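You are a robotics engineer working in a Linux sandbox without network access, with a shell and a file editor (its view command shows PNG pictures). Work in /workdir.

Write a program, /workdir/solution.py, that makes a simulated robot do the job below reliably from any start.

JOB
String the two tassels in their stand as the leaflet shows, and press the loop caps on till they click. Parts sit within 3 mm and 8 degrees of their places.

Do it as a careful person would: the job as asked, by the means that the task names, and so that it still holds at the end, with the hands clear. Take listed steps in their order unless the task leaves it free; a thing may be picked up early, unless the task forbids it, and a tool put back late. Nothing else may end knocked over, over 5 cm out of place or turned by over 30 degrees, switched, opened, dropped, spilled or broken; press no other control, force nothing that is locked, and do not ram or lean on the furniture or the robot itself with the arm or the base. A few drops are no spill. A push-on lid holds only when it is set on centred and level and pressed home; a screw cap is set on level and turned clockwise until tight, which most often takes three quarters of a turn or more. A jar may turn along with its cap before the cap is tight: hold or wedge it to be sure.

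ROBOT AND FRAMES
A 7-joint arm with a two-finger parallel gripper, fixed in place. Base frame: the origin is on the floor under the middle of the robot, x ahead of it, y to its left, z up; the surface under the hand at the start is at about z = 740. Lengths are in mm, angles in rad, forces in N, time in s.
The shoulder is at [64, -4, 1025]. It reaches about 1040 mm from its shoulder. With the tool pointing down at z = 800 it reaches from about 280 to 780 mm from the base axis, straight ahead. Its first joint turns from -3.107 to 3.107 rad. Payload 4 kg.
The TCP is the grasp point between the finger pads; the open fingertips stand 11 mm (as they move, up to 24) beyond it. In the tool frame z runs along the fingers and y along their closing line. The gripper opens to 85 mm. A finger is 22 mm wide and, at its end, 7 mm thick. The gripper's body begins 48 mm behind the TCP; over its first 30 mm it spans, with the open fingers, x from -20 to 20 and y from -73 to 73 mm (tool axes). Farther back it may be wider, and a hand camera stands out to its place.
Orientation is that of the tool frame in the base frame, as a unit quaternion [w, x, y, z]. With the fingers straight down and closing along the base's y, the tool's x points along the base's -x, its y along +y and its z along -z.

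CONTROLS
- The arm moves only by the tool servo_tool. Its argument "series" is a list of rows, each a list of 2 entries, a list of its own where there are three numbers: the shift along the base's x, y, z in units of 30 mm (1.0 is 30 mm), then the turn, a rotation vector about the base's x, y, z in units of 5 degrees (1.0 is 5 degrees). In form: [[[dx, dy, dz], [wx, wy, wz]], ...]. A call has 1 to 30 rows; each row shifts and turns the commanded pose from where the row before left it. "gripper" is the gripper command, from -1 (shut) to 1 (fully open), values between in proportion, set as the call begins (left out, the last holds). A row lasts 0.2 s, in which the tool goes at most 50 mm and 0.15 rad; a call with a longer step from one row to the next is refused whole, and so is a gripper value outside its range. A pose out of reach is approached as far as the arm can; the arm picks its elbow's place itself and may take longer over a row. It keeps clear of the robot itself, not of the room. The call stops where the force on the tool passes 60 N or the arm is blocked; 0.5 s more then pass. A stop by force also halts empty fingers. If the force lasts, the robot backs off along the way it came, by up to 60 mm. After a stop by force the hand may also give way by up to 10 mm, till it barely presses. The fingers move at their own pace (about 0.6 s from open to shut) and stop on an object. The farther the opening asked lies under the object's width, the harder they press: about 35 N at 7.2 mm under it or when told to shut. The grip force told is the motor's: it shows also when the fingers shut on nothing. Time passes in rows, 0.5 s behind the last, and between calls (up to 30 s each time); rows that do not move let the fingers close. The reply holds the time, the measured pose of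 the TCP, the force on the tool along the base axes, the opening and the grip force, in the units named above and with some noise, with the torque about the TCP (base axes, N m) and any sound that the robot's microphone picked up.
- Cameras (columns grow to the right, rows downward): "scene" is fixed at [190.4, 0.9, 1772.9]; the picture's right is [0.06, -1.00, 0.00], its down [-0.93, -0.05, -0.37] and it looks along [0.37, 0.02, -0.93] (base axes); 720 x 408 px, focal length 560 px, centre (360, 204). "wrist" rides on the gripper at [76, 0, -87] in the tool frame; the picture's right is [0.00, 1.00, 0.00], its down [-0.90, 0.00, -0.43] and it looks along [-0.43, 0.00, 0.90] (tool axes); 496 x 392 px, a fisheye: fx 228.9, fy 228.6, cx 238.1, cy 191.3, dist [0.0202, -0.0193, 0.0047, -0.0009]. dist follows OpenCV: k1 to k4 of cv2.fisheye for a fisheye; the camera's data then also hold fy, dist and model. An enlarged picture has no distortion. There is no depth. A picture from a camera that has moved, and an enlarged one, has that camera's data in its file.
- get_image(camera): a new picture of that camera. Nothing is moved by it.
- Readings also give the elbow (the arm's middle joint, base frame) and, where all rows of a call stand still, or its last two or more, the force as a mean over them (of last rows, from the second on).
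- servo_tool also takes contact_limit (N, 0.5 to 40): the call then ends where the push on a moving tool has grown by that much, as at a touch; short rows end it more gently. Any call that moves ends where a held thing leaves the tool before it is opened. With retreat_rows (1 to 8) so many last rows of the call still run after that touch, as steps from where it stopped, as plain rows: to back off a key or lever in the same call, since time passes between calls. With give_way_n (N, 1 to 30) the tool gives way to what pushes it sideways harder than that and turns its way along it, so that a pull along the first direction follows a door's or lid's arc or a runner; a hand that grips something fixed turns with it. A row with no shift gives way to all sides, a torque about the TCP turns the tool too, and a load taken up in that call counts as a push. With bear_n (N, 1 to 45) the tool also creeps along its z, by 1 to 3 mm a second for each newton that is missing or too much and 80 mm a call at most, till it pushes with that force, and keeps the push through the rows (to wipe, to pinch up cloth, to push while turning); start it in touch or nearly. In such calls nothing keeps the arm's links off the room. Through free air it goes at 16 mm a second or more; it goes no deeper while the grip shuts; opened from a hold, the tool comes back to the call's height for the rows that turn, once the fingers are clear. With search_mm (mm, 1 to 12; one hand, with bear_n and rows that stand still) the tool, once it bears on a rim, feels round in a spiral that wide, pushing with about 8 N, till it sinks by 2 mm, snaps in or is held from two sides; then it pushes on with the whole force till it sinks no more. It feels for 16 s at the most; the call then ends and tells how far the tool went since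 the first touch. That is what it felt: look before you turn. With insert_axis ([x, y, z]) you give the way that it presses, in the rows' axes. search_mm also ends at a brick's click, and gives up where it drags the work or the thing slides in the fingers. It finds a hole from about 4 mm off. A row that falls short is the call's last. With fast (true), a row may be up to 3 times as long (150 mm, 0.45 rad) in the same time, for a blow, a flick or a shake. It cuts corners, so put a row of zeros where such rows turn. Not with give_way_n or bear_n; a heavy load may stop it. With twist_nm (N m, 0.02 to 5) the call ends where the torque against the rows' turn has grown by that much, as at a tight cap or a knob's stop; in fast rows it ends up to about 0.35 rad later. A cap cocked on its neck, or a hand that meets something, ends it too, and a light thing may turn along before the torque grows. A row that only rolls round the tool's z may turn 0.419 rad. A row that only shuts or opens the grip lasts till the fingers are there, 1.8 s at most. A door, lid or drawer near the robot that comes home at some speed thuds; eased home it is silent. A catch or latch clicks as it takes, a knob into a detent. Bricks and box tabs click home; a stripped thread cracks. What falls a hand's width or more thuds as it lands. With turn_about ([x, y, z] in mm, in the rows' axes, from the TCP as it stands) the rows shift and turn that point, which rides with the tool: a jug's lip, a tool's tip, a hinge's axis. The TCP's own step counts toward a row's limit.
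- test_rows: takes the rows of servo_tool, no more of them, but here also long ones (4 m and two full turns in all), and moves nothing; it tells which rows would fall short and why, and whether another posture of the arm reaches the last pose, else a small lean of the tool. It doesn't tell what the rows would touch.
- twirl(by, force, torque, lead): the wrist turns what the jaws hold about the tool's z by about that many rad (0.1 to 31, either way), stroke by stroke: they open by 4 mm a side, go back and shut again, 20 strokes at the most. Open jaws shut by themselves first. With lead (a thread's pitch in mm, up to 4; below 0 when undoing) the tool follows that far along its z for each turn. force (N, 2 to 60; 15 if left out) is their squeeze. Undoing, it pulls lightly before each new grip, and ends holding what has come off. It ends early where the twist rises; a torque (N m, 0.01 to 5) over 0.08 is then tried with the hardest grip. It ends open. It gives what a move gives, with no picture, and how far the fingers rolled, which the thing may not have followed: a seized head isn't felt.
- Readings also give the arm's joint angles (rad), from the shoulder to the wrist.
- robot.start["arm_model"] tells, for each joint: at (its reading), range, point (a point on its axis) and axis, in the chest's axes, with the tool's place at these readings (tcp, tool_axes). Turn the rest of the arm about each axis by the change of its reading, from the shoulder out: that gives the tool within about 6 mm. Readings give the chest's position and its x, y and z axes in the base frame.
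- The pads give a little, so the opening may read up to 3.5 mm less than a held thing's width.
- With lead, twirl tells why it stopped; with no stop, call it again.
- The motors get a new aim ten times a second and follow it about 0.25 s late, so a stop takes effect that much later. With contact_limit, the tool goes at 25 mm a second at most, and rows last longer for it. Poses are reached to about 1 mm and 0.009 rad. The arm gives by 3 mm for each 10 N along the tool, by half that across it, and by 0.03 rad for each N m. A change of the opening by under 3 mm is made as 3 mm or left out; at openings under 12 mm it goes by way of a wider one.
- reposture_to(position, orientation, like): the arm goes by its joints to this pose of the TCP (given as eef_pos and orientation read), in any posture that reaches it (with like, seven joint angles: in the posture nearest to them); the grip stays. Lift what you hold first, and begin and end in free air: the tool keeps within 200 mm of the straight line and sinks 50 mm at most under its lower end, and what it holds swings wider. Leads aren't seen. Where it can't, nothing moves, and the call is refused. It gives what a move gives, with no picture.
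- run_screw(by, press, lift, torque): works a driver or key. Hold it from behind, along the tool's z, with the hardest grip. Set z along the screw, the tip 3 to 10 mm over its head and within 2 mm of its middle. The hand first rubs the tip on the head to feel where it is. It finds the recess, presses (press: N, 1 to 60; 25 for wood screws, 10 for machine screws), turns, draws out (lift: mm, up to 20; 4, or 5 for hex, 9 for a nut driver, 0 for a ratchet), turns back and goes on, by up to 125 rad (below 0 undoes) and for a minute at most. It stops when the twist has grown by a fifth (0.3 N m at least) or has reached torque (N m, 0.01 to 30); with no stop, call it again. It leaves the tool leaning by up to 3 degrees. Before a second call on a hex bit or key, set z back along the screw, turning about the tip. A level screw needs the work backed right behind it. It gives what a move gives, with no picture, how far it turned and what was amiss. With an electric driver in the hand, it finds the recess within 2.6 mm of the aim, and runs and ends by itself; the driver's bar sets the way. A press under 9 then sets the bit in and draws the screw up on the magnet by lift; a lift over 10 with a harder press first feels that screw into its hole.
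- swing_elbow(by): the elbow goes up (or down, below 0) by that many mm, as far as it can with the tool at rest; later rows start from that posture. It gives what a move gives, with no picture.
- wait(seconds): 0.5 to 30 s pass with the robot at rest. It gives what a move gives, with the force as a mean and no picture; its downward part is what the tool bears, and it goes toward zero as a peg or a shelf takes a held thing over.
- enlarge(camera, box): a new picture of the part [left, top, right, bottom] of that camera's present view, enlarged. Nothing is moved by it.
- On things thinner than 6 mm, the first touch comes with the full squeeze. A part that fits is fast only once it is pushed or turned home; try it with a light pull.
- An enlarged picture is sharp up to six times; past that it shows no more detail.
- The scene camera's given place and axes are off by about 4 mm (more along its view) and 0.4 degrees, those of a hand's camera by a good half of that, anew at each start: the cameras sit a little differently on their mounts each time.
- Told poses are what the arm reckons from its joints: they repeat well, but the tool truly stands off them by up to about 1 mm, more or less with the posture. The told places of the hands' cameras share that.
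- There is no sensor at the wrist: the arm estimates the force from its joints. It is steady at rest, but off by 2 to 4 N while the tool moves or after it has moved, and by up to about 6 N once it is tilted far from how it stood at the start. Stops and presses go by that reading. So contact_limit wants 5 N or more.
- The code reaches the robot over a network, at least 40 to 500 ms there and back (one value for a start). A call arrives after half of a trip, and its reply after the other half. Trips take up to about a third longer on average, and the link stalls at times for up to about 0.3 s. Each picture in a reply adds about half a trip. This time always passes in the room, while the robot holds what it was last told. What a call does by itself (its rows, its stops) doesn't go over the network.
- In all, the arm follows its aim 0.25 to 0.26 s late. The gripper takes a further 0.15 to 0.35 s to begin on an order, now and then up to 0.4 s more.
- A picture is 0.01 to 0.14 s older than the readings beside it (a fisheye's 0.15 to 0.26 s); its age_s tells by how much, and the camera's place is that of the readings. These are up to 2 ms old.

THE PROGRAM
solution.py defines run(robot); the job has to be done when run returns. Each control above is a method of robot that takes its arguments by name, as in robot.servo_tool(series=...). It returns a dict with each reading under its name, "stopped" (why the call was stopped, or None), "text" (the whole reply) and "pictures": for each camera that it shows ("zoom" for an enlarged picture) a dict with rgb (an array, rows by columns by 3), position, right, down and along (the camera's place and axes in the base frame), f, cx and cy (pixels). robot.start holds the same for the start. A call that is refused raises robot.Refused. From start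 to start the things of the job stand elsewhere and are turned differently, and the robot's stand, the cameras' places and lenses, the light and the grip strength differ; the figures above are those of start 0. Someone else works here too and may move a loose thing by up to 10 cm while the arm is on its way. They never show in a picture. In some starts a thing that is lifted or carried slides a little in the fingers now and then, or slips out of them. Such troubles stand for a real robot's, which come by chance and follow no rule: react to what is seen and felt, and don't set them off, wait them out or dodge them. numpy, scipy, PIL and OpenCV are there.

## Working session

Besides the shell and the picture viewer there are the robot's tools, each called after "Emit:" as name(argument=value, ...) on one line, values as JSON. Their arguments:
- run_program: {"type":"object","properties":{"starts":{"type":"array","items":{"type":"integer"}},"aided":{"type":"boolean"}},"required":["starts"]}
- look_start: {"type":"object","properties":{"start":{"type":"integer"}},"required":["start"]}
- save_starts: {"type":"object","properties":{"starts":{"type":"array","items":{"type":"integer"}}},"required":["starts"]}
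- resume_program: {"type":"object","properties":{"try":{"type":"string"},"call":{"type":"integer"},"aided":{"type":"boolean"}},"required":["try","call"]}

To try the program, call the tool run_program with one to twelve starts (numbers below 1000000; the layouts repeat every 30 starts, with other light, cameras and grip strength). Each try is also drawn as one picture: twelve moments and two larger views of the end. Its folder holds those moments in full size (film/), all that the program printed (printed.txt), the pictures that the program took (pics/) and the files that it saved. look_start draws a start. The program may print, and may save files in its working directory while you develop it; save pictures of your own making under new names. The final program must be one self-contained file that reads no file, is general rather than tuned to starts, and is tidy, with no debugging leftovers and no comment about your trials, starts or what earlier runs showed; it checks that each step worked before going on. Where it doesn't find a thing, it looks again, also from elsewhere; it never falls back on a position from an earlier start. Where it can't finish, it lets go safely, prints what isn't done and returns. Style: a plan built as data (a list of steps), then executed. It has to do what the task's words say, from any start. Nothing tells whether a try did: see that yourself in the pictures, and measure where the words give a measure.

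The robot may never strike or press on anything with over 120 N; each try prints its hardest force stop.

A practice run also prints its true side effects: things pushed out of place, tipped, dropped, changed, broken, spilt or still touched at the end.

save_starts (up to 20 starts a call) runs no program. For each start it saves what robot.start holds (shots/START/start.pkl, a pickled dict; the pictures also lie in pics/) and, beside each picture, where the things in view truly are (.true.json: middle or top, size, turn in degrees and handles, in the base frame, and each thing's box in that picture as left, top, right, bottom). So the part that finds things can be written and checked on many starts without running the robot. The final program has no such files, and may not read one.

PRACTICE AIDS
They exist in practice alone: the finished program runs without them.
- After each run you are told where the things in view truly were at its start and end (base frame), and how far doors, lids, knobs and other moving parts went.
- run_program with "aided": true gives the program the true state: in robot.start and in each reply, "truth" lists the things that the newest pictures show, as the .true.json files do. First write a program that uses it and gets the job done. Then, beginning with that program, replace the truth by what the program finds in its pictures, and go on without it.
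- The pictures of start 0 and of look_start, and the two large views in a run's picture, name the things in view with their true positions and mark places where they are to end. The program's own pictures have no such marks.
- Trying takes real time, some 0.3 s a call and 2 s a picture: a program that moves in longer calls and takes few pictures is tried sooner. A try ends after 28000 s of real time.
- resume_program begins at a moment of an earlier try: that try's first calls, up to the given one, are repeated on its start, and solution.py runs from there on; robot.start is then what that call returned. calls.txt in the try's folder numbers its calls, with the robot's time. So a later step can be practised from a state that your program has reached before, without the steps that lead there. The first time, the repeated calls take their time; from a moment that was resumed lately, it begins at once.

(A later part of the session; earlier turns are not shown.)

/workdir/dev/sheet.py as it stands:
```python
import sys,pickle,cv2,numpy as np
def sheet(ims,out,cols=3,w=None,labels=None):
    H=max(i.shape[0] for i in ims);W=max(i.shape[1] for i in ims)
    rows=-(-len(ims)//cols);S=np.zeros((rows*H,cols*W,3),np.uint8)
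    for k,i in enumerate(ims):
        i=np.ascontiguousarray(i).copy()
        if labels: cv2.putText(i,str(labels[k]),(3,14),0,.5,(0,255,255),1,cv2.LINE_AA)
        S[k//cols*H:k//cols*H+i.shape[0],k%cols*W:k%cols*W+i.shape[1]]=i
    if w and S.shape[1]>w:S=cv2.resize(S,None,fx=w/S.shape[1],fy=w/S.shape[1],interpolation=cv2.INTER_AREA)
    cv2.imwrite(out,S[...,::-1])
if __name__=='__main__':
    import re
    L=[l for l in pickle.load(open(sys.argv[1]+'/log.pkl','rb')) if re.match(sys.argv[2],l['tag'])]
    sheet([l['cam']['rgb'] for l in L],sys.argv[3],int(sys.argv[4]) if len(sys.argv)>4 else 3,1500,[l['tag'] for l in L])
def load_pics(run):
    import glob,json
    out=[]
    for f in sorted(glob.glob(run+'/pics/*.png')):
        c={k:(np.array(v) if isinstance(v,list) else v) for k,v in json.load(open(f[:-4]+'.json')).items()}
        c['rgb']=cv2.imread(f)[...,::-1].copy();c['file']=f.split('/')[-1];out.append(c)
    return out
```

```bash
cd /workdir; cat src/p5_planner.py
```

```text
# ---------------------------------------------------------------- planning grasps

SKY_Z = 990.0           # nothing on the table reaches higher
CARRY_Z = 795.0         # no loose bead reaches higher
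CARRY_STEP = 18.0
SPARE = 12.0            # how much wider than a part the fingers open round it
BEST_SLANT = {SKIRT: 56.0, CAP: 56.0}       # of the fingers against a part's axis
BEAD_SLANT = 38.0

# Places on a finger pad, from the middle of its tip, and how far within its edges each one lies.
PAD_SPOTS = np.array(list(product(np.arange(-9.5, 9.6, 0.5), [0.0], -np.arange(1.5, 8.1, 0.5))))
PAD_MARGINS = np.sort([11 - np.abs(PAD_SPOTS[:, 0]), -PAD_SPOTS[:, 2]], axis=0).T @ (0.95, 0.05)


@dataclass
class Grasp:
    """How a part is held."""
    kind: Kind
    grip: Pose          # the part in the tool frame
    width: float

    def tool(self, part_pose):
        return part_pose @ self.grip.inverse()

    def part(self, tool):
        return Part(self.kind, tool @ self.grip)

    def hang(self, tool):
        """How far the part, and how far the hand, reach below the TCP."""
        return np.array([tool.at[2] - points[..., 2].min()
                         for points in (self.part(tool).points, tool(hand_corners(self.width)))])


class Planner:
    """Chooses how to hold parts, so that the arm reaches both ends of their way and the hand touches nothing else."""

    def __init__(self, arm, bench):
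        self.arm, self.bench = arm, bench
        self.failures = []      # the tool's poses in grasps that did not come off

    def aloft(self, grasp, tool):
        return self.arm.above(tool, max(CRUISE_Z, SKY_Z + grasp.hang(tool).max()))

    def low_way(self, grasp, goal):
        """A gentle path to a place over a pose, on which a held part is lifted no higher than it has to be."""
        held, obstacles = Part(grasp.kind, grasp.grip).points, self.bench.obstacles([])
        boxes = np.vstack([hand_boxes(grasp.width), [(held.min(axis=0), held.max(axis=0))]])
        obstacles = obstacles[obstacles[:, 2] > CARRY_Z - 10]
        path = [self.arm.aim]
        for pose in self.arm.arc(Pose(goal.axes, np.r_[goal.at[:2], path[0].at[2]]), CARRY_STEP):
            pose = pose.moved(UP * (max(path[-1].at[2], CARRY_Z + grasp.hang(pose).max()) - pose.at[2]))
            ceiling = self.aloft(grasp, pose).at[2]
            while pose.at[2] < ceiling and (self.arm.posture(pose) is None or hand_gap(boxes, pose.local(obstacles)) < 25):
                pose = pose.moved(CARRY_STEP / 2 * UP)
            while path[-1].at[2] < pose.at[2] - CARRY_STEP:
                path.append(path[-1].moved(CARRY_STEP * UP))
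            path.append(pose)
        return path[1:]

    def descent(self, grasp, tool):
        """The way down to a part: high over it, with the fingers just over it, and round it."""
        closing = tool.axes[:, 1]
        depth = grasp.part(tool).solids[0][:, 2].max() - tool(hand_corners(grasp.width)[:2])[..., 2].min()
        hover = tool.moved(unit(UP - closing[2] * closing) * (depth + 18))
        return [self.aloft(grasp, hover), hover, tool]

    def descent_cost(self, grasp, tool, obstacles):
        high, hover, _ = way = self.descent(grasp, tool)
        strain = max(self.arm.strain(pose) for pose in way)
        body = tool(hand_corners(grasp.width + SPARE)[4:])
        x, y, _ = self.bench.mat.local(body).T
        by_a_wall = x.max() > TABLE_HALF[0] or np.abs(y).max() > TABLE_HALF[1]
        if strain == np.inf or by_a_wall or np.min(body[..., 2] - self.bench.level(body, 40)) < 8:
            return np.inf
        boxes, gap = hand_boxes(grasp.width + SPARE), np.inf
        obstacles = obstacles[np.linalg.norm((obstacles - tool((0, 0, -130)))[:, :2], axis=1) < 300]
        for at in dotted(np.array([tool.at, hover.at, high.at]), 30):
            gap = min(gap, hand_gap(boxes, Pose(tool.axes, at).local(obstacles[obstacles[:, 2] > at[2] - 60])))
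            if gap < 2:
                return np.inf
        return strain + 6 * ramp(-gap, -14, -2) ** 2

    def holds(self, part, direct):
        """Ways to put the fingers round a part, likeliest first: cost, tool axes, part, z of the grip, width."""
        kind, bearing = part.kind, heading(part.middle - self.arm.shoulder)
        best = BEST_SLANT.get(kind, BEAD_SLANT)
        variants = [(0.0, part)] + [(0.0, part.flipped())] * (kind.reversible and direct)
        if kind in (BALL, SMALL) and not direct:
            variants += [(10.0, part.turned(np.eye(3)))]
        if kind is CAP:
            variants += [(1.5, part.turned(turn("Z", skew) @ part.pose.axes)) for skew in (-12, 12)]
        slants = wrapped(best + np.arange(0, 360, 6))
        angles = np.array(list(product(range(0, 360, 10), slants[(-56 < slants) & (slants < 105)] if direct else slants)))
        hands = turn("ZY", angles * [1, -1]) * [1, -1, -1]
        options = []
        for extra, variant in variants:
            tilt = angle_between(variant.pose.z, UP)
            frame = turn("ZY", [heading(variant.pose.z) if 1 < tilt < 179 else bearing, tilt])
            costs = extra + 0.05 * np.abs(wrapped(angles[:, 1] - best))
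            options += [(cost, axes, variant, kind.waist, kind.width) for cost, axes in zip(costs, frame @ hands)]
        if not direct and kind is not SKIRT:
            length = part.pose.local(part.points)[:, 2].max()
            endwise = part.pose.axes @ turn("ZX", list(product(range(0, 360, 6), (90, -90))))
            options += [(8.0, axes, part, length / 2, length) for axes in endwise]
        options = [(cost + 6 * abs(axes[2, 1]), axes, *rest) for cost, axes, *rest in options
                   if axes[2, 2] < -0.3 and abs(axes[2, 1]) < 0.6]
        return sorted(options, key=lambda option: option[0])

    def deepest(self, part, axes, waist, width, direct):
        """The grasp that has a part farthest within the pads while they clear the ground, and by how much."""
        ys = np.linspace(width / 2, (width + SPARE) / 2 + 7.5, 3)
        finger = [*product((-11, 0, 11), ys, (0, -8)), *product((-11, 11), ys[::2], (-16, -24, -32)),
                  *product((-7, 7), [ys[-1] + 7.5], [-6])]
        pads = np.vstack([finger, np.multiply(finger, (1, -1, 1))]) @ axes.T
        tips = part.pose(waist * UP) - PAD_SPOTS @ axes.T
        points = tips[:, None] + pads
        fits = np.min(points[..., 2] - self.bench.level(points, 2.2), axis=1) > 1.1
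        if direct:
            fits &= np.min((points - part.pose.at) @ part.pose.z, axis=1) > (-2.0 if part.kind is CAP else 0.8)
        best = (PAD_MARGINS * fits).argmax()
        tool = Pose(axes, tips[best] - fingertip(width) * axes[:, 2])
        return Grasp(part.kind, tool.inverse() @ part.pose, width), PAD_MARGINS[best] * fits[best]

    def grasp(self, part, side=None):
        """The best grasp of a loose part, or None; given a side, one with which it can be seated there."""
        direct, obstacles = side is not None, self.bench.obstacles([part])
        least, chosen, seatings = np.inf, None, {}
        for cost, axes, variant, waist, width in self.holds(part, direct):
            if cost >= least:
                break
            if cost + self.arm.strain(Pose(axes, part.middle - 17 * axes[:, 2])) >= least:
                continue
            grasp, margin = self.deepest(variant, axes, waist, width, direct)
            cost += 0.4 * max(0.0, min(part.kind.waist / 2, 5) - margin) ** 2
            if margin < 1.5 or cost >= least or hand_gap(hand_boxes(width)[6:], Part(part.kind, grasp.grip).points) < 5:
                continue
            tool = grasp.tool(variant.pose)
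            cost += self.descent_cost(grasp, tool, obstacles) + sum(tool.resembles(old) for old in self.failures)
            if direct and cost < least:
                key = tuple(grasp.grip.z.round(2))
                if key not in seatings:
                    seatings[key] = self.seating(grasp, side)[0]
                cost += seatings[key]
            if cost < least:
                least, chosen = cost, (grasp, tool)
        return chosen

    def approach(self, grasp, tool):
        """The way to a seat: two poses from which the camera sees past the held part, and one over the seat."""
        kind = grasp.kind
        over = tool.moved((entry_depth(kind) + 12) * UP)
        back = np.cross(tool.axes[:, 1], UP) * np.sign(tool.axes[2, 0] + 0.3)
        shift = 60 * back + 30 * UP if kind is SKIRT else 45 * back
        return [over.moved(shift + aside * tool.axes[:, 1]) for aside in (-40, 40)] + [over]

    def seating(self, grasp, side):
        """The cost and the tool's pose of the best way to seat a held part; the cost is infinite if there is none."""
        seat, tassel = self.bench.seat(grasp.kind, side), self.bench.tassels[side]
        boxes, obstacles = hand_boxes(grasp.width + SPARE), self.bench.obstacles(tassel)
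        obstacles = obstacles[obstacles[:, 2] > seat.at[2] - 90]
        tools = [grasp.tool(seat.spun(yaw)) for yaw in range(0, 360, 10)]
        least, chosen = np.inf, None
        if any(hand_gap(boxes[4:], tools[0].local(part.points)) < 4 for part in tassel):
            return least, chosen
        for strain, tool in sorted(((self.arm.strain(tool), tool) for tool in tools), key=lambda pair: pair[0]):
            if strain >= least:
                break
            way = [*self.approach(grasp, tool), tool]
            gap = min(hand_gap(boxes, pose.local(obstacles)) for pose in way)
            cost = max(self.arm.strain(pose) for pose in way) + 4 * ramp(-gap, -16, -5) ** 2
            if gap > 5 and cost < least:
                least, chosen = cost, tool
        return least, chosen

    def laying(self, grasp, side):
        """The tool's pose that lays a held part on a free spot, from where it can be taken to a side; or None."""
        def unrest(slant):
            tool = Pose(hand_axes(0.0, slant), np.zeros(3))
            tilt, (part, hand) = grasp.part(tool).tilt, grasp.hang(tool)
            on_its_side = abs(tilt - 90) + 10 * (grasp.kind.width / grasp.kind.height) ** 2
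            return min(tilt, on_its_side) + 5 * max(0.0, hand - part) + 0.02 * abs(slant - 20)

        bench, obstacles = self.bench, self.bench.obstacles([])
        slant = min(range(-38, 62), key=unrest)
        spots = bench.mat(list(product(range(-290, 100, 60), range(-360, 361, 60), [0])))
        spots = [spot for spot in spots if np.ptp(bench.level(spot + ring(45.0, 0.0, 16))) == 0
                 and np.linalg.norm((obstacles - spot)[:, :2], axis=1).min() > 55]
        spots.sort(key=lambda spot: abs(np.hypot(*(spot - self.arm.shoulder)[:2]) - 540))
        for spot, twist in product(spots[:12], (0, 30, -30, 60, -60, 90, -90, 130, -130)):
            tool = Pose(hand_axes(heading(spot - self.arm.shoulder) + twist, slant), spot)
            tool = tool.moved(UP * (bench.level(spot) - spot[2] + max(grasp.hang(tool) + (0.7, 1.2))))
            part = grasp.part(tool)
            clear = min(np.linalg.norm((obstacles - point)[:, :2], axis=1).min() for point in part.points[::7]) > 12
            if clear and self.descent_cost(grasp, tool, obstacles) < np.inf and (side is None or self.grasp(part, side)):
                return tool
        return None
```

```bash
cd /workdir; cat src/p6_job.py; cat dev/wrap.py
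```

```text
# ---------------------------------------------------------------- the job

ATTEMPTS = 10
PRESS = 52.0
SQUEEZE = 12.0          # how far under a part's width the fingers are told to shut
SURVEY_Z = 1085.0
# Spots on the table, in the mat's frame, over which the hand looks for parts.
NEAR_SPOTS = [(20, 0), (20, 310), (-230, 310), (-230, 0), (-230, -310), (20, -310)]
FAR_SPOTS = [(-100, -520), (170, -430), (-100, -150), (90, -130), (90, 130), (-100, 150), (170, 430), (-100, 520)]


class Job:
    def __init__(self, robot):
        self.robot = robot
        self.arm = Arm(robot)
        self.bench = self.planner = None
        self.grasp = None
        self.clicks = 0         # how many had been heard before the cap in hand
        self.attempt = 0        # how often the present step has been tried before
        self.offsets = np.zeros((2, 3))     # how far off its reckoned place each tassel was last seen

    # -------- finding things

    def locate_mat(self):
        """The mat's rough frame, from the scene camera or else from a sweep of the hand."""
        picture = self.robot.get_image(camera="scene")["pictures"]["scene"]
        scene = View(picture, cast=View(picture).colour_cast())
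        mat = spot_mat([scene])
        if mat is None:
            bearing = heading(scene.on_level(scene.centre, MAT_Z))
            spots = [turn("Z", bearing + aside) @ (600, 0, MAT_Z) for aside in (-36, -12, 12, 36)]
            mat = spot_mat([self.look_wide(spot) for spot in spots])
        if mat is None:
            raise Setback("the mat is not in sight")
        return mat

    def look_wide(self, spot):
        self.arm.overlook(spot, height=SURVEY_Z)
        return self.arm.look(spot, 250)

    def calibrate(self, mat):
        """Finds the tint of the light, and how the wrist camera sits on the hand."""
        arm = self.arm
        for x, y in ((-180, 0), (0, 250), (0, -250)):
            arm.mount, arm.cast = None, 0.0
            arm.cast = self.look_wide(mat((x, y, 0))).colour_cast()
            view = arm.look(arm.pose.at, 55)
            arm.mount, match = camera_mount(view, arm.pose, arm.reply["opening"])
            if match > 0.8:
                return
        raise Setback("the fingers are not clear in the picture")

    def survey(self, step):
        """Finds the mat, the stand and the loose parts."""
        arm = self.arm
        arm.open_to(WIDE_OPEN)
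        mat = self.locate_mat()
        self.calibrate(mat)
        views, fingers = zip(*((self.look_wide(mat((x, y, 0))), arm.fingers()) for x, y in NEAR_SPOTS))
        level = ((20.0, 20.0, 0.01), (0.01, 0.01, 3.0))
        mat, _ = fit(spot_mat(views) or mat, views, mat_edges, (15, 8, 4, 2), level)
        stand = next(filter(None, (spot_stand(view, mat) for view in views)), None)
        if stand is None:
            raise Setback("the stand is not in sight")
        stand, match = fit(stand, arm.look_from_two_sides(stand(STAND_PLATE * UP), 135), stand_edges, (5, 3, 2, 1), level)
        if match < 0.4:
            raise Setback("the stand is not clear in the pictures")
        behind = [mat.axes @ (MAT_HALF[0] + 20, y, TABLE_Z - MAT_Z) for y in range(-120, 121, 20)]
        leaflet, _ = fit_from(behind, mat, views, leaflet_edges, (20, 12, 6, 3, 1.5), level)
        self.bench = Bench(mat, stand, leaflet)
        self.planner = Planner(arm, self.bench)
        for view, hand in zip(views, fingers):
            self.bench.take_in(view, hand)

    def sightings(self, kind, near):
        """Yields parts of a kind: first those already noted, then what a search of the table turns up."""
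        arm, bench, traces, tried = self.arm, self.bench, [], []
        spots = [spot for group in (NEAR_SPOTS, FAR_SPOTS) for spot in
                 sorted(bench.mat([(x, y, 0) for x, y in group]), key=lambda spot: np.linalg.norm(spot - arm.pose.at))]
        while True:
            fresh = [part for part in (*bench.loose, *traces)
                     if part.kind is kind and all(np.linalg.norm(part.middle - spot) > 15 for spot in tried)]
            if fresh:
                part = min(fresh, key=lambda part: (part in traces, np.linalg.norm(part.middle - near)))
                tried.append(part.middle)
                yield part
            elif spots:
                view = self.look_wide(spots.pop(0))
                bench.take_in(view, arm.fingers())
                traces += bench.traces(kind, view, arm.fingers())
            else:
                return

    def measure(self, sighting):
        """A closer look at a part and its neighbours. Returns the part, or None if it is not there."""
        arm, bench, kind = self.arm, self.bench, sighting.kind
        views = arm.look_from_two_sides(sighting.middle, 110 if kind is SKIRT else 45)
        bench.take_in(arm.look(sighting.middle, 190), arm.fingers())
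        bench.forget(sighting.middle)
        clear = [view.without(bench.solids(bench.loose)) for view in views]
        part, match = recognise(kind, clear, sighting.middle)
        if match < 0.6:
            return None
        part = bench.at_rest(part, clear)
        bench.note(part)
        return part if all(view.shows(part.solids[0]).all() for view in views) else None

    # -------- taking and laying down

    def fetch(self, kind, side):
        """Takes up a part, held so that it can be seated; one that lies awkwardly is first laid down better."""
        awkward = []
        for sighting in self.sightings(kind, self.bench.seat(kind, side).at):
            part = self.measure(sighting)
            if part is None:
                continue
            choice = self.planner.grasp(part, side)
            if choice is None and (detour := self.planner.grasp(part)):
                self.pick(part, *detour)
                part = self.measure(self.lay_down(side))
                choice = part and self.planner.grasp(part, side)
            if choice:
                self.pick(part, *choice)
                return
            awkward.append(part)
        self.bench.loose = [part for part in self.bench.loose if part.kind.colour != kind.colour or part.kind is SKIRT]
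        raise Setback(f"no {kind.name} is " + ("within the hand's reach" if awkward else "in sight"))

    def pick(self, part, grasp, tool):
        arm, kind = self.arm, part.kind
        high, hover, _ = self.planner.descent(grasp, tool)
        self.planner.failures.append(tool)
        arm.open_to(grasp.width + SPARE)
        arm.travel(high, [hover, tool])
        arm.go(hover, 25)
        view = arm.look(part.middle, kind.radius + 12)
        seen, match = best_match(refine(part, [view], (*first, 2, 1, 0.7), (4.0, 0.1)) for first in ([7, 5, 5], [3]))
        shift, sight = seen.middle - part.middle, view.camera.at - part.middle
        shift -= np.clip(shift[2], 0.0, 2.0) * sight / max(sight[2], 50)    # blur makes a part look a little nearer
        if match < 0.55 or np.linalg.norm(shift) > 8:
            raise Setback(f"the {kind.name} is no longer where it was")
        tool = tool.moved(shift)
        arm.go(hover.moved(shift))
        if arm.feel(tool.at - arm.aim.at, 5, TOUCH + 2):
            arm.settle(tool, 0.6)
        elif arm.pose.at[2] - tool.at[2] < 2.5:
            arm.go(arm.aim.moved(1.2 * UP))
        else:
            raise Setback(f"the fingers met something on their way to the {kind.name}")
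        arm.open_to(grasp.width - SQUEEZE)
        if not arm.grips(grasp.width):
            raise Setback(f"the fingers did not close on the {kind.name} as expected")
        self.grasp = replace(grasp, grip=grasp.grip.moved(arm.pose.local(tool.at) * [1, 0, 1]))
        self.bench.forget(part.middle)
        arm.go(hover.moved(shift), 10)
        self.check_grip()
        self.planner.failures.pop()

    def carry(self, goal, onward):
        """Takes the held part to a pose, in a posture from which the onward poses can be reached."""
        arm, planner, onward = self.arm, self.planner, [goal, *onward]
        path = planner.low_way(self.grasp, goal)
        if arm.can_follow(path, onward):
            arm.fly(path)
        else:
            arm.rise(planner.aloft(self.grasp, arm.aim).at[2], CARRY_STEP)
            arm.travel(planner.aloft(self.grasp, goal), onward)
        arm.go(goal, CARRY_STEP)

    def check_grip(self):
        if not self.arm.grips(self.grasp.width):
            raise Setback(f"the {self.grasp.kind.name} has left the fingers")

    def look_at_held(self):
        """Measures how the part sits in the fingers by now."""
        arm, kind = self.arm, self.grasp.kind
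        view = arm.look(self.grasp.part(arm.pose).middle, 75 if kind is SKIRT else kind.radius + 10)
        self.check_grip()
        part, match = find_held(self.grasp.part(arm.pose), view, arm.pose, arm.reply["opening"])
        if match < 0.5:
            raise Setback(f"the {kind.name} is not clear in the fingers")
        self.grasp = Grasp(kind, arm.pose.inverse() @ part.pose, self.grasp.width)

    def let_go(self):
        """Opens the fingers and lifts them clear. Returns the part as it was left."""
        arm, grasp = self.arm, self.grasp
        part = grasp.part(arm.pose)
        arm.open_to(grasp.width + SPARE)
        self.grasp = None
        high, hover, _ = self.planner.descent(grasp, arm.aim)
        arm.go(hover, 15)
        arm.rise(high.at[2], 30)
        arm.open_to(WIDE_OPEN)
        return part

    def lay_down(self, side=None):
        """Lays the held part on a free spot of the table, and returns it."""
        arm = self.arm
        tool = self.planner.laying(self.grasp, side) or self.planner.laying(self.grasp, None)
        if tool is None:
            raise Setback(f"there is no free spot for the {self.grasp.kind.name}")
        self.carry(self.planner.descent(self.grasp, tool)[1], [tool])
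        if not arm.feel(tool.at - arm.aim.at, 4, TOUCH):
            arm.go(arm.aim.moved(UP))
        part = self.let_go()
        self.bench.note(part)
        return part

    # -------- seating parts

    def look_past_held(self, point, radius):
        arm = self.arm
        return arm.look(point, radius).without(arm.fingers() + self.grasp.part(arm.pose).solids)

    def locate_socket(self, views, side):
        stand, match = fit_from([np.zeros(3), *5 * directions(12)], self.bench.stand, views, stand_edges,
                                (4, 2.5, 1.5, 1, 0.7), (3.0, 0.01))
        if match < 0.5:
            raise Setback("the socket is not clear in the pictures")
        return stand((0.0, SOCKET_Y[side], STAND_TOP))

    def locate_stem(self, views, kind, side):
        skirt, profile = self.bench.tassels[side][0].pose, stem_profile(max(seat_height(kind), STEM_TOP - 25))

        def edges(pose, view):
            outline = outline_edges(view, pose(lathe(profile, 16)), 60)
            outline = outline.where(pose.local(outline.points)[:, 2] > profile[0, 1] + 1)
            return [outline, replace(outline, colour="yellow")]     # what lies behind it may be yellow too

        stem, match = fit_from([np.zeros(3), *ring(2.5, 0.0, 6), *ring(5.0, 0.0, 10)], skirt, views, edges,
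                               (1.5, 1.5, 1, 0.6, 0.6), (3.0, 0.5), STEM_TOP * UP)
        if match < 0.5:
            raise Setback("the stem is not clear in the pictures")
        return stem(STEM_TOP * UP)

    def line_up(self, kind, side):
        """Brings a part just over its socket or stem. Returns the tool's pose at which it is seated."""
        if self.grasp is None:
            self.fetch(kind, side)
        arm, planner = self.arm, self.planner
        _, tool = planner.seating(self.grasp, side)
        if tool is None:
            self.lay_down(side)
            raise Setback(f"the {kind.name} sat badly in the fingers")
        first, second, over = planner.approach(self.grasp, tool)
        depth, seat = entry_depth(kind), self.bench.seat(kind, side)
        mouth = seat(depth * UP)
        radius = 45 if kind is SKIRT else 25
        self.carry(first, [second, over, tool])
        views = [self.look_past_held(mouth, radius)]
        arm.go(second, CARRY_STEP)
        views.append(self.look_past_held(mouth, radius))
        self.look_at_held()
        mouth = self.locate_socket(views, side) if kind is SKIRT else self.locate_stem(views, kind, side)
        held = self.grasp.part(tool)
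        if kind.reversible and held.pose.z[2] < 0:
            held = held.flipped()
            self.grasp.grip = tool.inverse() @ held.pose
        if held.tilt > 10:
            raise Setback(f"the {kind.name} has turned in the fingers")
        seated = self.grasp.tool(Pose(axes_along(held.pose.z).T @ held.pose.axes, mouth - depth * UP))
        arm.go(seated.moved((depth + 12) * UP), 20)
        arm.settle(seated.moved((depth + 3) * UP))
        return seated

    def lower(self, seated, height, enough, step):
        """Lowers the held part to a height over its seat, or till it touches. True if it got low enough."""
        for _ in range(2):
            self.arm.feel((seated.at[2] + height - self.arm.pose.at[2]) * UP, step, TOUCH)
            self.check_grip()
            if self.arm.pose.at[2] - seated.at[2] < enough:
                return True
        return False

    def set_in(self, step):
        """Stands a skirt in its socket, or puts a part on its stem."""
        kind, depth = step.kind, entry_depth(step.kind)
        if self.attempt and self.grasp is None and self.confirm(step):
            return
        if self.attempt % 3 == 2 and self.grasp:
            self.lay_down(step.side)
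        seated = self.line_up(kind, step.side)
        if not self.lower(seated, max(depth - 10, 0.5), depth - (3.5 if kind is CAP else 7), 2):
            raise Setback(f"the {kind.name} caught on its way in")
        if kind is not CAP and not self.lower(seated, 1.0, 7 if kind is SKIRT else depth - kind.height, 5):
            raise Setback(f"the {kind.name} stuck short of its place")
        if self.arm.reply["stopped"]:
            self.arm.go(self.arm.aim.moved(0.5 * UP))
        self.let_go()
        if not self.confirm(step):
            raise Setback(f"the {kind.name} is not seen in its place")

    def inspect(self, kind, side):
        """The part that two pictures show in its place, or None."""
        seat = Part(kind, self.bench.seat(kind, side))
        views = self.arm.look_from_two_sides(seat.middle, kind.radius + 15)
        part, match = best_match(refine_any_roll(Part(kind, seat.pose.moved(shift)), views, (4, 2.5, 2, 1.5, 1, 1),
                                                 (3.0, (1.0, 1.0, 15.0))) for shift in (0.0, self.offsets[side]))
        if match < 0.4 or np.any(np.abs(part.middle - seat.middle - self.offsets[side]) > (4, 4, 6)):
            return None
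        self.offsets[side] = part.middle - seat.middle
        return part

    def confirm(self, step):
        """Counts a part to its tassel if it is seen in its place."""
        if self.inspect(step.kind, step.side) is None:
            return False
        self.bench.tassels[step.side].append(Part(step.kind, self.bench.seat(step.kind, step.side)))
        return True

    def loop_twist(self, cap):
        """How far a cap's loop is turned from the line of the stand."""
        return wrapped(heading(cap.pose.axes[:, 0]) - heading(self.bench.stand.axes[:, 0]), 180)

    def take_loop(self, cap):
        """Grips a cap's loop from above, with the fingertips over its shoulder, and turns it into line."""
        arm, twist, width = self.arm, self.loop_twist(cap), 2 * LOOP_WIRE
        at = cap.pose(CAP.height * UP) + (fingertip(width) + 2.0) * UP
        tools = [Pose(self.bench.stand.axes @ hand_axes(azimuth, 0.0), at) for azimuth in (90, -90)]
        tool = min(tools, key=lambda tool: arm.strain(tool) + arm.strain(tool.spun(-twist)))
        turned = tool.spun(-twist)
        arm.open_to(2 * LOOP_RADIUS + SPARE)
        arm.travel(arm.above(turned, CRUISE_Z), [turned, tool])
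        arm.go(turned, 8)
        seen, match = refine(cap, [arm.look(cap.middle, 30)], (2.5, 1.5, 1), ((2.0, 2.0, 0.1), 0.1))
        if match < 0.4:
            raise Setback("the cap is not clear between the fingers")
        arm.settle(turned.moved(seen.middle - cap.middle))
        arm.open_to(0.0)
        if not arm.grips(width):
            raise Setback("the fingers did not close on the loop as expected")
        arm.go(Pose(tool.axes, arm.aim.at))

    def press_till_click(self):
        arm, start = self.arm, self.arm.aim
        unloaded = arm.reply["wrist_force"][2]
        while arm.clicks == self.clicks and arm.reply["wrist_force"][2] - unloaded < PRESS and start.at[2] - arm.pose.at[2] < 9:
            arm.go(arm.aim.moved(-1.2 * UP))
        arm.go(start, 4)

    def press_on(self, step):
        """Turns a cap's loop as the leaflet shows it, and presses the cap on till it clicks."""
        arm, cap = self.arm, self.inspect(CAP, step.side)
        if cap is None:
            self.bench.tassels[step.side][KINDS.index(CAP):] = []
            self.set_in(step)
            raise Setback("the cap had to be set on again")
        self.take_loop(cap)
        self.press_till_click()
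        arm.open_to(2 * LOOP_RADIUS + SPARE)
        arm.rise()
        arm.open_to(WIDE_OPEN)
        if arm.clicks == self.clicks:
            raise Setback("the cap did not click")
        cap = self.inspect(CAP, step.side)
        if cap is None or abs(self.loop_twist(cap)) > 6:
            raise Setback("the cap is not seen sitting as the leaflet shows")
        self.clicks = arm.clicks

    def stand_clear(self, step):
        if self.grasp:
            self.lay_down()
        self.arm.rise(SURVEY_Z)

    # -------- carrying out the plan

    def recover(self):
        """After a setback: lifts the hand clear, with the part if it still has it."""
        arm = self.arm
        arm.note(self.robot.wait(seconds=1.0))
        if self.grasp and arm.reply["grasp_force"] > 8:
            arm.rise(self.planner.aloft(self.grasp, arm.aim).at[2], CARRY_STEP)
            return
        if self.grasp or arm.reply["grasp_force"] > 8:
            arm.open_to(arm.reply["opening"] + SQUEEZE + SPARE)
        self.grasp = None
        arm.rise()
        arm.open_to(WIDE_OPEN)

    def carry_out(self, step, troubled=False):
        """Tries a step till it is done. False if it could not be."""
        for self.attempt in range(ATTEMPTS):
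            try:
                if troubled or self.attempt:
                    self.recover()
                step.action(self, step)
                return True
            except (Setback, self.robot.Refused) as setback:
                print(f"{step.text}: {setback}")
        return False


@dataclass(frozen=True)
class Step:
    text: str
    action: callable
    kind: Kind = None
    side: int = None


SIDES = tuple(enumerate(("left", "right")))
PLAN = [
    Step("find the stand and the parts", Job.survey),
    *(Step(f"stand a skirt in the {name} socket", Job.set_in, SKIRT, side) for side, name in SIDES),
    *(Step(f"string the {name} {kind.name}", Job.set_in, kind, side) for kind in BEADS for side, name in SIDES),
    *(Step(f"{verb} the {name} loop cap on", action, CAP, side)
      for side, name in SIDES for verb, action in (("set", Job.set_in), ("press", Job.press_on))),
    Step("take the hand clear", Job.stand_clear),
]


def run(robot):
    job = Job(robot)
    for index, step in enumerate(PLAN):
        if not job.carry_out(step):
            job.carry_out(PLAN[-1], troubled=True)
            print("Not done:", "; ".join(left.text for left in PLAN[index:-1] or PLAN[-1:]))
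            return
    print("Both tassels are strung, and both caps have clicked.")


# ======== dev logging ========
import pickle as _pk, sys as _sys, traceback as _tb, time as _tm
np.set_printoptions(suppress=True,linewidth=200,precision=1)
_LOG=[];_F=open('trace.txt','w');_CALLS=[]
def _p(*a): print(len(_CALLS),*a,file=_F,flush=True)
class _Rob:
    def __init__(s,r): s.r=r;s.start=r.start;s.Refused=r.Refused;s.truth=[]
    def __getattr__(s,n):
        def f(**k):
            try: rep=getattr(s.r,n)(**k)
            except s.Refused as e:
                _CALLS.append((n,k,str(e)));_p('REFUSED',n,str(e)[:150]);raise
            d={a:b for a,b in rep.items() if a!='pictures'}
            d['pictures']={c:{a:(cv2.imencode('.png',b)[1] if a=='rgb' else b) for a,b in p.items()} for c,p in rep.get('pictures',{}).items()}
            _CALLS.append((n,k,d))
            if d['pictures']: s.truth=rep.get('truth',[])
            if rep.get('stopped'): _p('  stopped',n,rep['stopped'][:110],rep.get('eef_pos'),rep.get('wrist_force'))
            for ln in rep['text'].split('\n'):
                if any(w in ln for w in('sound','heard','click','thud','microphone')): _p('  SOUND',ln[:200])
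            if n=='test_rows' and 'fall short' in rep['text']: _p('  short',rep['text'][:200].replace('\n',' '))
            if n=='reposture_to': _p('  reposture',np.array(rep['joint angles']))
            return rep
        return f
_run=run;_fit=fit
def fit(pose,views,*a,**k):
    r=_fit(pose,views,*a,**k);st=[f.name for f in _tb.extract_stack()[-6:-1] if f.name[0] not in '_<']
    _LOG.append(dict(st=st,call=len(_CALLS),views=[getattr(v,'call',None) for v in views],pose=(pose.axes,pose.at),out=(r[0].axes,r[0].at),match=r[1],step=_S.get('step')))
    return r
_look=Arm.look;_S={}
def _l(s,*a,**k):
    v=_look(s,*a,**k);v.call=len(_CALLS)-1;return v
Arm.look=_l
def _true(job,part):
    k=part.kind;c=part.pose(UP*(92 if k is SKIRT else 15.8 if k is CAP else k.height/2))
    T=[t for t in job.robot.truth if t['name']==k.name]
    if not T: return ''
    t=min(T,key=lambda t:np.linalg.norm(t['centre']-c));return f"err {c-t['centre']} tilt {t['tilt']} yaw {t['yaw']}"
def _wrap(cls,name,after):
    if not hasattr(cls,name): return
    f=getattr(cls,name)
    def _g(s,*a,**k):
        n=len(_LOG);before=getattr(s,'grasp',None);t=_tm.process_time()
        try: r=f(s,*a,**k)
        except Setback as e:
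            _p('  FAIL',name,e,[round(float(l['match']),2) for l in _LOG[n:]][-8:]);raise
        _S['t']=_tm.process_time()-t
        _p(' ',name,after(s,r,a,before),'m',round(float(max([l['match'] for l in _LOG[n:]] or [0])),2));return r
    setattr(cls,name,_g)
def _last(kind): return Part(kind,Pose(*_LOG[-1]['out']))
def _phi(g): return round(np.degrees(np.arctan2(g.grip.z[0],-g.grip.z[2])),1)
_wrap(Job,'measure',lambda s,r,a,b:r and f"{s.bench.mat.local(r.middle)} tilt {r.tilt:.0f} {_true(s,r)}")
_wrap(Job,'calibrate',lambda s,r,a,b:(_S.update(mount=(s.arm.mount.axes,s.arm.mount.at),cast=s.arm.cast),s.arm.mount.at,s.arm.cast*100)[1:])
_wrap(Planner,'grasp',lambda s,r,a,b:r and f"phi {_phi(r[0])} spot {r[0].grip(r[0].kind.waist*UP)-fingertip(r[0].width)*UP} hand {hand_angles(r[1].axes)} t {_S['t']:.1f}")
_wrap(Job,'pick',lambda s,r,a,b:f"open {s.arm.reply['opening']} shift {_LOG[-1]['out'][1]-_LOG[-1]['pose'][1]}")
_wrap(Job,'look_at_held',lambda s,r,a,b:f"slid {s.grasp.grip(b.kind.waist*UP)-b.grip(b.kind.waist*UP)} turned {Rotation.from_matrix(s.grasp.grip.axes@b.grip.axes.T).as_rotvec(degrees=True)} {_true(s,s.grasp.part(s.arm.pose))}")
_wrap(Job,'locate_stem',lambda s,r,a,b:s.bench.stand.local(r))
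_wrap(Job,'locate_socket',lambda s,r,a,b:s.bench.stand.local(r))
_wrap(Job,'line_up',lambda s,r,a,b:f"{s.arm.pose.at-r.at} hand {hand_angles(r.axes)} j {np.array(s.arm.reply['joint angles'])} F {s.arm.reply['wrist_force']}")
_wrap(Job,'lower',lambda s,r,a,b:f"{s.arm.pose.at-a[0].at} F {s.arm.reply['wrist_force']}")
_wrap(Planner,'low_way',lambda s,r,a,b:f"n {len(r)} z {[int(p.at[2]) for p in r[::5]]} t {_S['t']:.1f}")
_wrap(Job,'lay_down',lambda s,r,a,b:s.bench.mat.local(r.middle))
_wrap(Job,'inspect',lambda s,r,a,b:f"{'ok' if r else 'NONE'} {_last(a[0]).middle-Part(a[0],s.bench.seat(*a)).middle} tilt {_last(a[0]).tilt:.1f} twist {s.loop_twist(_last(a[0])):.1f} {_true(s,_last(a[0]))}")
_wrap(Job,'take_loop',lambda s,r,a,b:f"open {s.arm.reply['opening']} at {s.arm.pose.at} shift {_LOG[-1]['out'][1]-_LOG[-1]['pose'][1]}")
_wrap(Job,'press_till_click',lambda s,r,a,b:[(c[2]['eef_pos'][2],c[2]['wrist_force'][2]) for c in _CALLS[-6:] if 'eef_pos' in c[2] and 'wrist_force' in c[2]])
_co=Job.carry_out
def _c(s,step,**k):
    _S['step']=step.text;_p('STEP',step.text,'t',s.arm.reply['clock'],len(s.bench.loose) if s.bench else '');return _co(s,step,**k)
Job.carry_out=_c
def run(robot):
    r=_Rob(robot)
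    try: _run(r)
    finally:
        _pk.dump(dict(start=robot.start,calls=_CALLS,fits=_LOG,S=_S),open('log.pkl','wb'))
```

```bash
cd /workdir; for s in 91 92 93; do echo == $s; cat runs/022_start$s/printed.txt; grep -nE -B7 -A9 'FAIL' runs/022_start$s/trace.txt | cut -c1-220; done
```

```text
== 91
stand a skirt in the right socket: a move was cut short (stopped in row 6: the held thing left the tool; the commanded pose is now the measured one)
string the left bell mould: a move was cut short (stopped in row 12: the held thing left the tool; the commanded pose is now the measured one)
string the right bell mould: no bell mould is within the hand's reach
string the right bell mould: a move was cut short (stopped in row 6: the held thing left the tool; the commanded pose is now the measured one)
string the right small bead: the small bead caught on its way in
string the right small bead: the small bead has turned in the fingers
Both tassels are strung, and both caps have clicked.
16-103   inspect ok [-0.9 -0.3 -1.4] tilt 0.3 twist 11.5 err [-0.7  0.7 -1.4] tilt 0 yaw 98.0 m 0.85
17-103 STEP stand a skirt in the right socket t 122.8 15
18-112   measure [ 47.5 378.5  35. ] tilt 0 err [-1.1  1.  -0. ] tilt 0 yaw -80.0 m 0.91
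19-112   grasp phi 56.0 spot [ 0. -0. -8.] hand [26. 56.  0.] t 0.2 m 0.0
20-124   pick open 43.9 shift [ 1.  -0.4 -0.6] m 0.91
21-124   low_way n 37 z [857, 857, 857, 947, 1010, 1046, 1055, 1055] t 0.1 m 0.0
22-126   stopped servo_tool stopped in row 6: the held thing left the tool; the commanded pose is now the measured one [686.6, 215.1, 857.0] [-1.2, 1.1, 0.3]
23:126   FAIL line_up a move was cut short (stopped in row 6: the held thing left the tool; the commanded pose is now the measured one) [0.91, 0.89, 0.91, 0.91]
24-137   inspect NONE [-3.3  1.   0.5] tilt 0.9 twist -1.7 err [  -2.3 -127.9    0.5] tilt 0 yaw 98.0 m 0.14
25-167   measure [ 46.6 331.7  35. ] tilt 0 err [-0.9  0.2 -0. ] tilt 0 yaw -75.0 m 0.9
26-167   grasp phi 56.0 spot [-0. -0. -8.] hand [-27.4  56.   -0. ] t 0.5 m 0.0
27-179   pick open 44.5 shift [ 1.1 -1.5 -1. ] m 0.92
28-179   low_way n 37 z [857, 857, 875, 956, 1010, 1028, 1028, 1028] t 0.1 m 0.0
29-190   look_at_held slid [ 0.7 -0.1  0.4] turned [ 0.1 -1.1  0. ] err [ 1.5  1.4 -0.7] tilt 0 yaw -22.0 m 0.9
30-190   locate_socket [ -0.4 -65.   38.1] m 0.88
31-192   line_up [ 0.1  0.1 21. ] hand [25.7 57.1 -0. ] j [-1.5  1.2 -1.1  2.1  2.6  0.1 -1.2] F [-0.7, -1.0, 0.3] m 0.92
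32-193   lower [0.4 0.3 7.7] F [-1.4, 0.0, -0.9] m 0.0
--
58-308 STEP string the left bell mould t 391.5 12
59-317   measure [-129.7  201.    14.5] tilt 0 err [-1.1  1.3  0.5] tilt 0 yaw 28.0 m 0.96
60-317   grasp phi 38.0 spot [-7. -0. -4.] hand [-3.7 38.  -0. ] t 0.2 m 0.0
61-330   pick open 40.3 shift [ 0.6 -1.  -0.1] m 0.95
62-330   low_way n 14 z [820, 856, 937] t 0.0 m 0.0
63-332   stopped servo_tool stopped in row 12: the held thing left the tool; the commanded pose is now the measured one [525.1, 58.4, 935.6] [-0.9, -1.9, -0.9]
64-332   SOUND heard: thud
65:332   FAIL line_up a move was cut short (stopped in row 12: the held thing left the tool; the commanded pose is now the measured one) [0.96, 0.94, 0.95, 0.95]
66-343   inspect NONE [-0.2 -0.4  2.9] tilt 0.4 twist -1.1 err [ 105.9 -123.   113.9] tilt 115 yaw 127.0 m 0.06
67-352   measure [-295.2 -222.7    5.5] tilt 0 err [-0.2  1.4 -0.5] tilt 0 yaw -117.0 m 1.0
68-352   grasp phi 38.0 spot [-7. -0. -4.] hand [ 6.4 38.   0. ] t 0.2 m 0.0
69-364   pick open 41.9 shift [ 0.2 -0.8 -0.1] m 1.0
70-364   low_way n 32 z [820, 820, 838, 901, 991, 1000, 1009] t 0.1 m 0.0
71-375   look_at_held slid [-0.7 -0.1  0.9] turned [ 0.4 -0.3  0.3] err [-0.1  0.  -1.1] tilt 0 yaw -126.0 m 0.97
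72-375   locate_stem [ -0.6  63.8 202.4] m 1.0
73-380   line_up [ -0.3  -0.1 102.7] hand [-2.9 38.3 -0.5] j [ 0.2  0.2  0.2  2.1  0.1  0.2 -0.1] F [0.3, -0.9, 1.2] m 1.0
74-381   lower [ 0.6 -0.1 88.8] F [-2.2, 0.7, -0.4] m 0.0
--
89-451   grasp phi 134.1 spot [-0. -0. -8.] hand [-114.5  -46.     0.8] t 0.5 m 0.0
90-464   pick open 41.6 shift [ 0.2 -1.3  0.1] m 0.92
91-464   grasp phi 80.0 spot [-6.  0. -7.] hand [  1.8 -10.1   0. ] t 0.2 m 0.0
92-464   low_way n 57 z [827, 829, 830, 832, 832, 832, 832, 832, 832, 832, 832, 832] t 0.1 m 0.0
93-473   lay_down [ -92.5 -180.    22. ] m 0.0
94-482   measure None m 0.0
95-491   reposture [ 0.4  0.  -0.2  1.5  0.   1.4 -0. ]
96:539   FAIL line_up no bell mould is within the hand's reach [0.93, 0.93, 0.94, 0.99, 0.92, 0.92]
97-548   inspect NONE [-1.4  0.   1. ] tilt 0.4 twist 0.5 err [  -1.2 -129.6    1. ] tilt 0 yaw -126.0 m 0.07
98-562   measure [ -67.8 -176.8   14.8] tilt 178 err [-0.8  1.6  0.8] tilt 180 yaw -123.0 m 1.0
99-562   grasp None m 0.0
100-562   grasp phi 134.0 spot [-0. -0. -8.] hand [-116.5  -46.3   -1.7] t 0.5 m 0.0
101-579   pick open 41.2 shift [ 0.5 -1.1 -0.4] m 0.92
102-579   grasp phi 80.0 spot [-6.  0. -7.] hand [ 25.8 -10.    0. ] t 0.1 m 0.0
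103-579   low_way n 66 z [827, 864, 936, 999, 1017, 1017, 1017, 1017, 1017, 1017, 1017, 1017, 1017, 1017] t 0.1 m 0.0
104-583   stopped servo_tool stopped in row 6: the held thing left the tool; the commanded pose is now the measured one [546.5, 235.2, 1017.2] [-0.9, 0.3, 0.4]
105-583   SOUND heard: thud
106:583   FAIL lay_down a move was cut short (stopped in row 6: the held thing left the tool; the commanded pose is now the measured one) []
107:583   FAIL line_up a move was cut short (stopped in row 6: the held thing left the tool; the commanded pose is now the measured one) [1.0, 0.92, 0.92]
108-593   inspect NONE [-1.4 -0.1  2. ] tilt 0.7 twist 1.2 err [  -1.1 -129.7    2. ] tilt 0 yaw -126.0 m 0.06
109-607   measure [-222.7  251.4    5.5] tilt 0 err [-1.1  0.6 -0.5] tilt 0 yaw 171.0 m 0.97
110-607   grasp phi 38.0 spot [-7.  0. -4.] hand [-53.5  38.   -0. ] t 0.2 m 0.0
111-621   pick open 41.2 shift [ 1.  -1.2  0. ] m 0.95
112-621   low_way n 28 z [821, 821, 821, 902, 992, 1010] t 0.1 m 0.0
113-631   look_at_held slid [-0.4  0.   0.6] turned [0.2 0.1 0.1] err [-0.3  0.  -1. ] tilt 0 yaw -152.0 m 0.95
114-631   locate_stem [ -0.6 -65.5 202.4] m 0.97
115-638   line_up [ -0.4  -0.4 102.6] hand [-15.7  37.9  -0.2] j [-0.3  0.2 -0.1  2.1  0.2  0.2 -0.2] F [-0.6, -0.3, 0.9] m 0.97
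116-639   lower [-0.5 -0.  88.9] F [-1.4, 0.2, -1.1] m 0.0
--
205-1053   line_up [-0.3 -0.1 28.6] hand [-15.9  38.8   0.6] j [ 0.   0.2  0.3  2.1 -0.5  0.2  0.4] F [-0.2, 1.4, 0.3] m 1.0
206-1054   stopped servo_tool stopped in row 7: the force on the tool changed by as much as was asked; the commanded pose now lies on the ro [565.5, -128.6, 975.8] [-1.1, 0.7, 0.4]
207-1055   stopped servo_tool stopped in row 4: the force on the tool changed by as much as was asked; the commanded pose now lies on the ro [565.6, -128.4, 975.6] [0.2, -1.5, 1.2]
208-1055   lower [ 0.5 -0.  21.3] F [0.2, -1.5, 1.2] m 0.0
209-1057   low_way n 4 z [1018] t 0.0 m 0.0
210-1067   look_at_held slid [-1.9  0.1 -3.6] turned [ -0.6 -17.8  -0.1] err [-0.6 -0.2 -3.4] tilt 1 yaw -15.0 m 0.99
211-1067   locate_stem [ -0.4 -65.6 201.9] m 1.0
212:1067   FAIL line_up the small bead has turned in the fingers [0.48, 0.45, 0.7, 0.57, 0.64, 0.44, 0.53, 0.39]
213-1069   grasp phi 38.0 spot [-6.  0. -5.] hand [29.  38.4 -1. ] t 0.2 m 0.0
214-1069   low_way n 24 z [1017, 1017, 1017, 1017, 1017] t 0.0 m 0.0
215-1077   lay_down [-101.5  303.9    8.6] m 0.0
216-1086   measure [-100.8  305.4    8. ] tilt 0 err [-1.3  0.7 -0. ] tilt 0 yaw 26.0 m 0.97
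217-1086   grasp phi 38.0 spot [-6.5  0.  -5. ] hand [25.9 38.   0. ] t 0.1 m 0.0
218-1101   pick open 20.0 shift [ 1.  -0.7 -0.1] m 1.0
219-1101   low_way n 25 z [822, 822, 894, 975, 1011] t 0.1 m 0.0
220-1111   look_at_held slid [-0.5 -0.1  0.6] turned [-0.2 -0.5 -0.2] err [-0.7 -0.3 -1.4] tilt 0 yaw -14.0 m 0.94
221-1111   locate_stem [ -0.6 -65.5 202.1] m 0.99
== 92
stand a skirt in the right socket: the tassel skirt caught on its way in
Both tassels are strung, and both caps have clicked.
== 93
string the right collar: the collar has left the fingers
Both tassels are strung, and both caps have clicked.
80-381   lower [-0.1  0.8 61.1] F [-2.8, 2.2, 2.4] m 0.0
81-382   lower [-0.6 -0.   1.6] F [-1.6, 1.2, 2.7] m 0.0
82-393   inspect ok [-1.  -0.8  0.2] tilt 0.4 twist -0.0 err [ 0.5 -0.6  0.2] tilt 0 yaw 49.0 m 0.95
83-393 STEP string the right collar t 558.6 9
84-397   reposture [-0.7  0.3  0.   1.4  0.   1.3 -0.1]
85-406   measure [-241.2 -445.    -4.5] tilt 0 err [0.7 0.1 0.5] tilt 0 yaw -18.0 m 1.0
86-406   grasp phi 38.0 spot [-9.  -0.  -2.5] hand [-48.9  38.    0. ] t 0.1 m 0.0
87:417   FAIL pick the collar has left the fingers [1.0, 1.0]
88:417   FAIL line_up the collar has left the fingers [1.0, 1.0, 1.0, 1.0]
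89-419   low_way n 27 z [1017, 1017, 1017, 1017, 1017, 1017] t 0.0 m 0.0
90-429   look_at_held slid [0.1 0.1 0. ] turned [ 0.2 -0.   0.1] err [-0.4 -0.6  0.7] tilt 0 yaw 33.0 m 1.0
91-429   locate_stem [ -0.1 -64.8 202.8] m 1.0
92-431   line_up [-0.  -0.1 73.1] hand [ 0.7 38.  -0.2] j [-0.4  0.2 -0.3  2.1  0.   0.2  0.1] F [-2.2, 0.8, 0.8] m 1.0
93-432   lower [ 0.4  0.2 61. ] F [-2.1, 0.4, 2.6] m 0.0
94-433   lower [0.1 0.6 1.6] F [-3.3, 1.2, 3.3] m 0.0
95-444   inspect ok [ 0.4 -0.3  0.6] tilt 0.1 twist -0.0 err [ 0.7 -0.1  0.6] tilt 0 yaw 33.0 m 0.95
96-444 STEP string the left ball mould t 630.0 8
97-453   measure [  37.5 -124.8   13.5] tilt 0 err [0.7 0.1 0.5] tilt 0 yaw 142.0 m 1.0
```

```bash
cd /workdir; cat dev/lg.py; sed -n 1,60p dev/data.py; cat dev/ed.py
```

```text
from data import *
src(globals())
class Log:
    def __init__(s,run):
        s.run=run;d=pickle.load(open(f'/workdir/runs/{run}/log.pkl','rb'));s.__dict__.update(d)
        s.mount=Pose(*s.S['mount']) if 'mount' in s.S else None;s.cast=s.S.get('cast',0.)
    def pic(s,i):
        p=dict(list(s.calls[i][2]['pictures'].values())[0]);p['rgb']=cv2.imdecode(p['rgb'],1);return p
    def view(s,i): return View(s.pic(i),s.mount,s.cast)
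    def tool(s,i):
        r=s.calls[i][2];w,x,y,z=r['orientation'];return Pose(Rotation.from_quat([x,y,z,w]).as_matrix(),np.array(r['eef_pos']))
    def truth(s,i): return s.calls[i][2].get('truth',[])
    def pics(s,a=0,b=10**9): return [i for i,c in enumerate(s.calls) if a<=i<b and c[0]=='enlarge']
    def show(s,a,b):
        for i in range(a,min(b,len(s.calls))):
            n,k,r=s.calls[i]
            if isinstance(r,str):print(i,n,r[:100]);continue
            print(i,n,(np.sum(k['series'],0)[0]*30).round(1) if 'series' in k else '',{a:round(b,2) for a,b in k.items() if a in('gripper','contact_limit')} or '',r.get('eef_pos'),r.get('wrist_force'),r.get('opening'),r.get('grasp_force'),(r['stopped'] or '')[:60],{a:b for a,b in r.items() if 'sound' in a} or '')
def kind_of(f):
    return SKIRT if 'skirt' in f['step'] else [k for k in KINDS if k.name in f['step']][0]
def crops(L,pt,idx,r=40,size=220):
    ims=[];lab=[]
    for i in idx:
        v=L.view(i)
        if v.shows(np.array(pt,float)): ims.append(draw(0,v,[],(np.array(pt,float),r),size=size));lab.append(f'{i} {v.scale(np.array(pt,float)):.1f}')
    return ims,lab
def samples(what,kind=None):
    for s in (pickle.load(open(f,'rb')) for f in sorted(glob.glob(f'/workdir/dev/smp/*:{what}:{kind.name if kind else "*"}'))):
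        if s['what']==what and (kind is None or s['kind']==kind.name):
            s['k']=[k for k in KINDS if k.name==s['kind']][0];s['pose']=Pose(*s['pose']);s['tool']=Pose(*s['tool'])
            s['views']=[View(dict(p,rgb=cv2.imdecode(p['rgb'],1)),Pose(*s['mount']),s['cast']) for p in s['pics']];s['id']=f"{s['run']}:{s['call']}"
            yield s
def err(part,t):
    k=part.kind;return part.pose(UP*(92 if k is SKIRT else 15.8 if k is CAP else k.height/2))-t['centre']
import os;os.environ['OMP_NUM_THREADS']=os.environ['OPENBLAS_NUM_THREADS']='1'
import pickle,glob,cv2,numpy as np,sys
sys.path.insert(0,'/workdir/dev')
from sheet import sheet
np.set_printoptions(suppress=True,linewidth=200,precision=2)
def load(run):
    L=pickle.load(open(f'/workdir/runs/{run}/log.pkl','rb'))
    for l in L:
        if 'pic' in l: l['pic']['rgb']=cv2.imdecode(l['pic']['rgb'],1)
    return L
def src(g,*parts):
    exec(compile(''.join(open(f).read() for f in sorted(glob.glob('/workdir/src/p*.py'))),'sol','exec'),g)
RUNS=[f'008_start{s}' for s in (3,4,5,9,14,17)]
def draw(g,view,edges,crop=None,gain=1.3,size=None):
    im=np.clip(view.rgb*gain,0,255).astype(np.uint8);k=1;o=np.zeros(2)
    if crop is not None:
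        c,r=crop;u=view.project(c);r=r*view.scale(c);k=size/2/r;o=u-r
        im=cv2.warpAffine(im,np.array([[k,0,-o[0]*k],[0,k,-o[1]*k]]),(size,size),flags=cv2.INTER_LINEAR)
    for e in edges:
        if len(e.points):
            for u in (view.project(e.points[::2])-o)*k:cv2.circle(im,tuple((np.clip(u,-1e4,1e4)*16).astype(int).tolist()),8,(0,255,255),-1,16,4)
    return im
class F:
    def __init__(s,n):
        import glob;s.p=glob.glob(f'/workdir/src/p{n}*.py')[0] if isinstance(n,int) else '/workdir/'+n;s.t=open(s.p).read()
    def rep(s,a,b,count=1):
        assert s.t.count(a)==count,(s.t.count(a),a);s.t=s.t.replace(a,b);open(s.p,'w').write(s.t);return s
    def between(s,a,b,new):
        i=s.t.index(a);j=s.t.index(b,i) if b else len(s.t);s.t=s.t[:i]+new+s.t[j:];open(s.p,'w').write(s.t);return s
```

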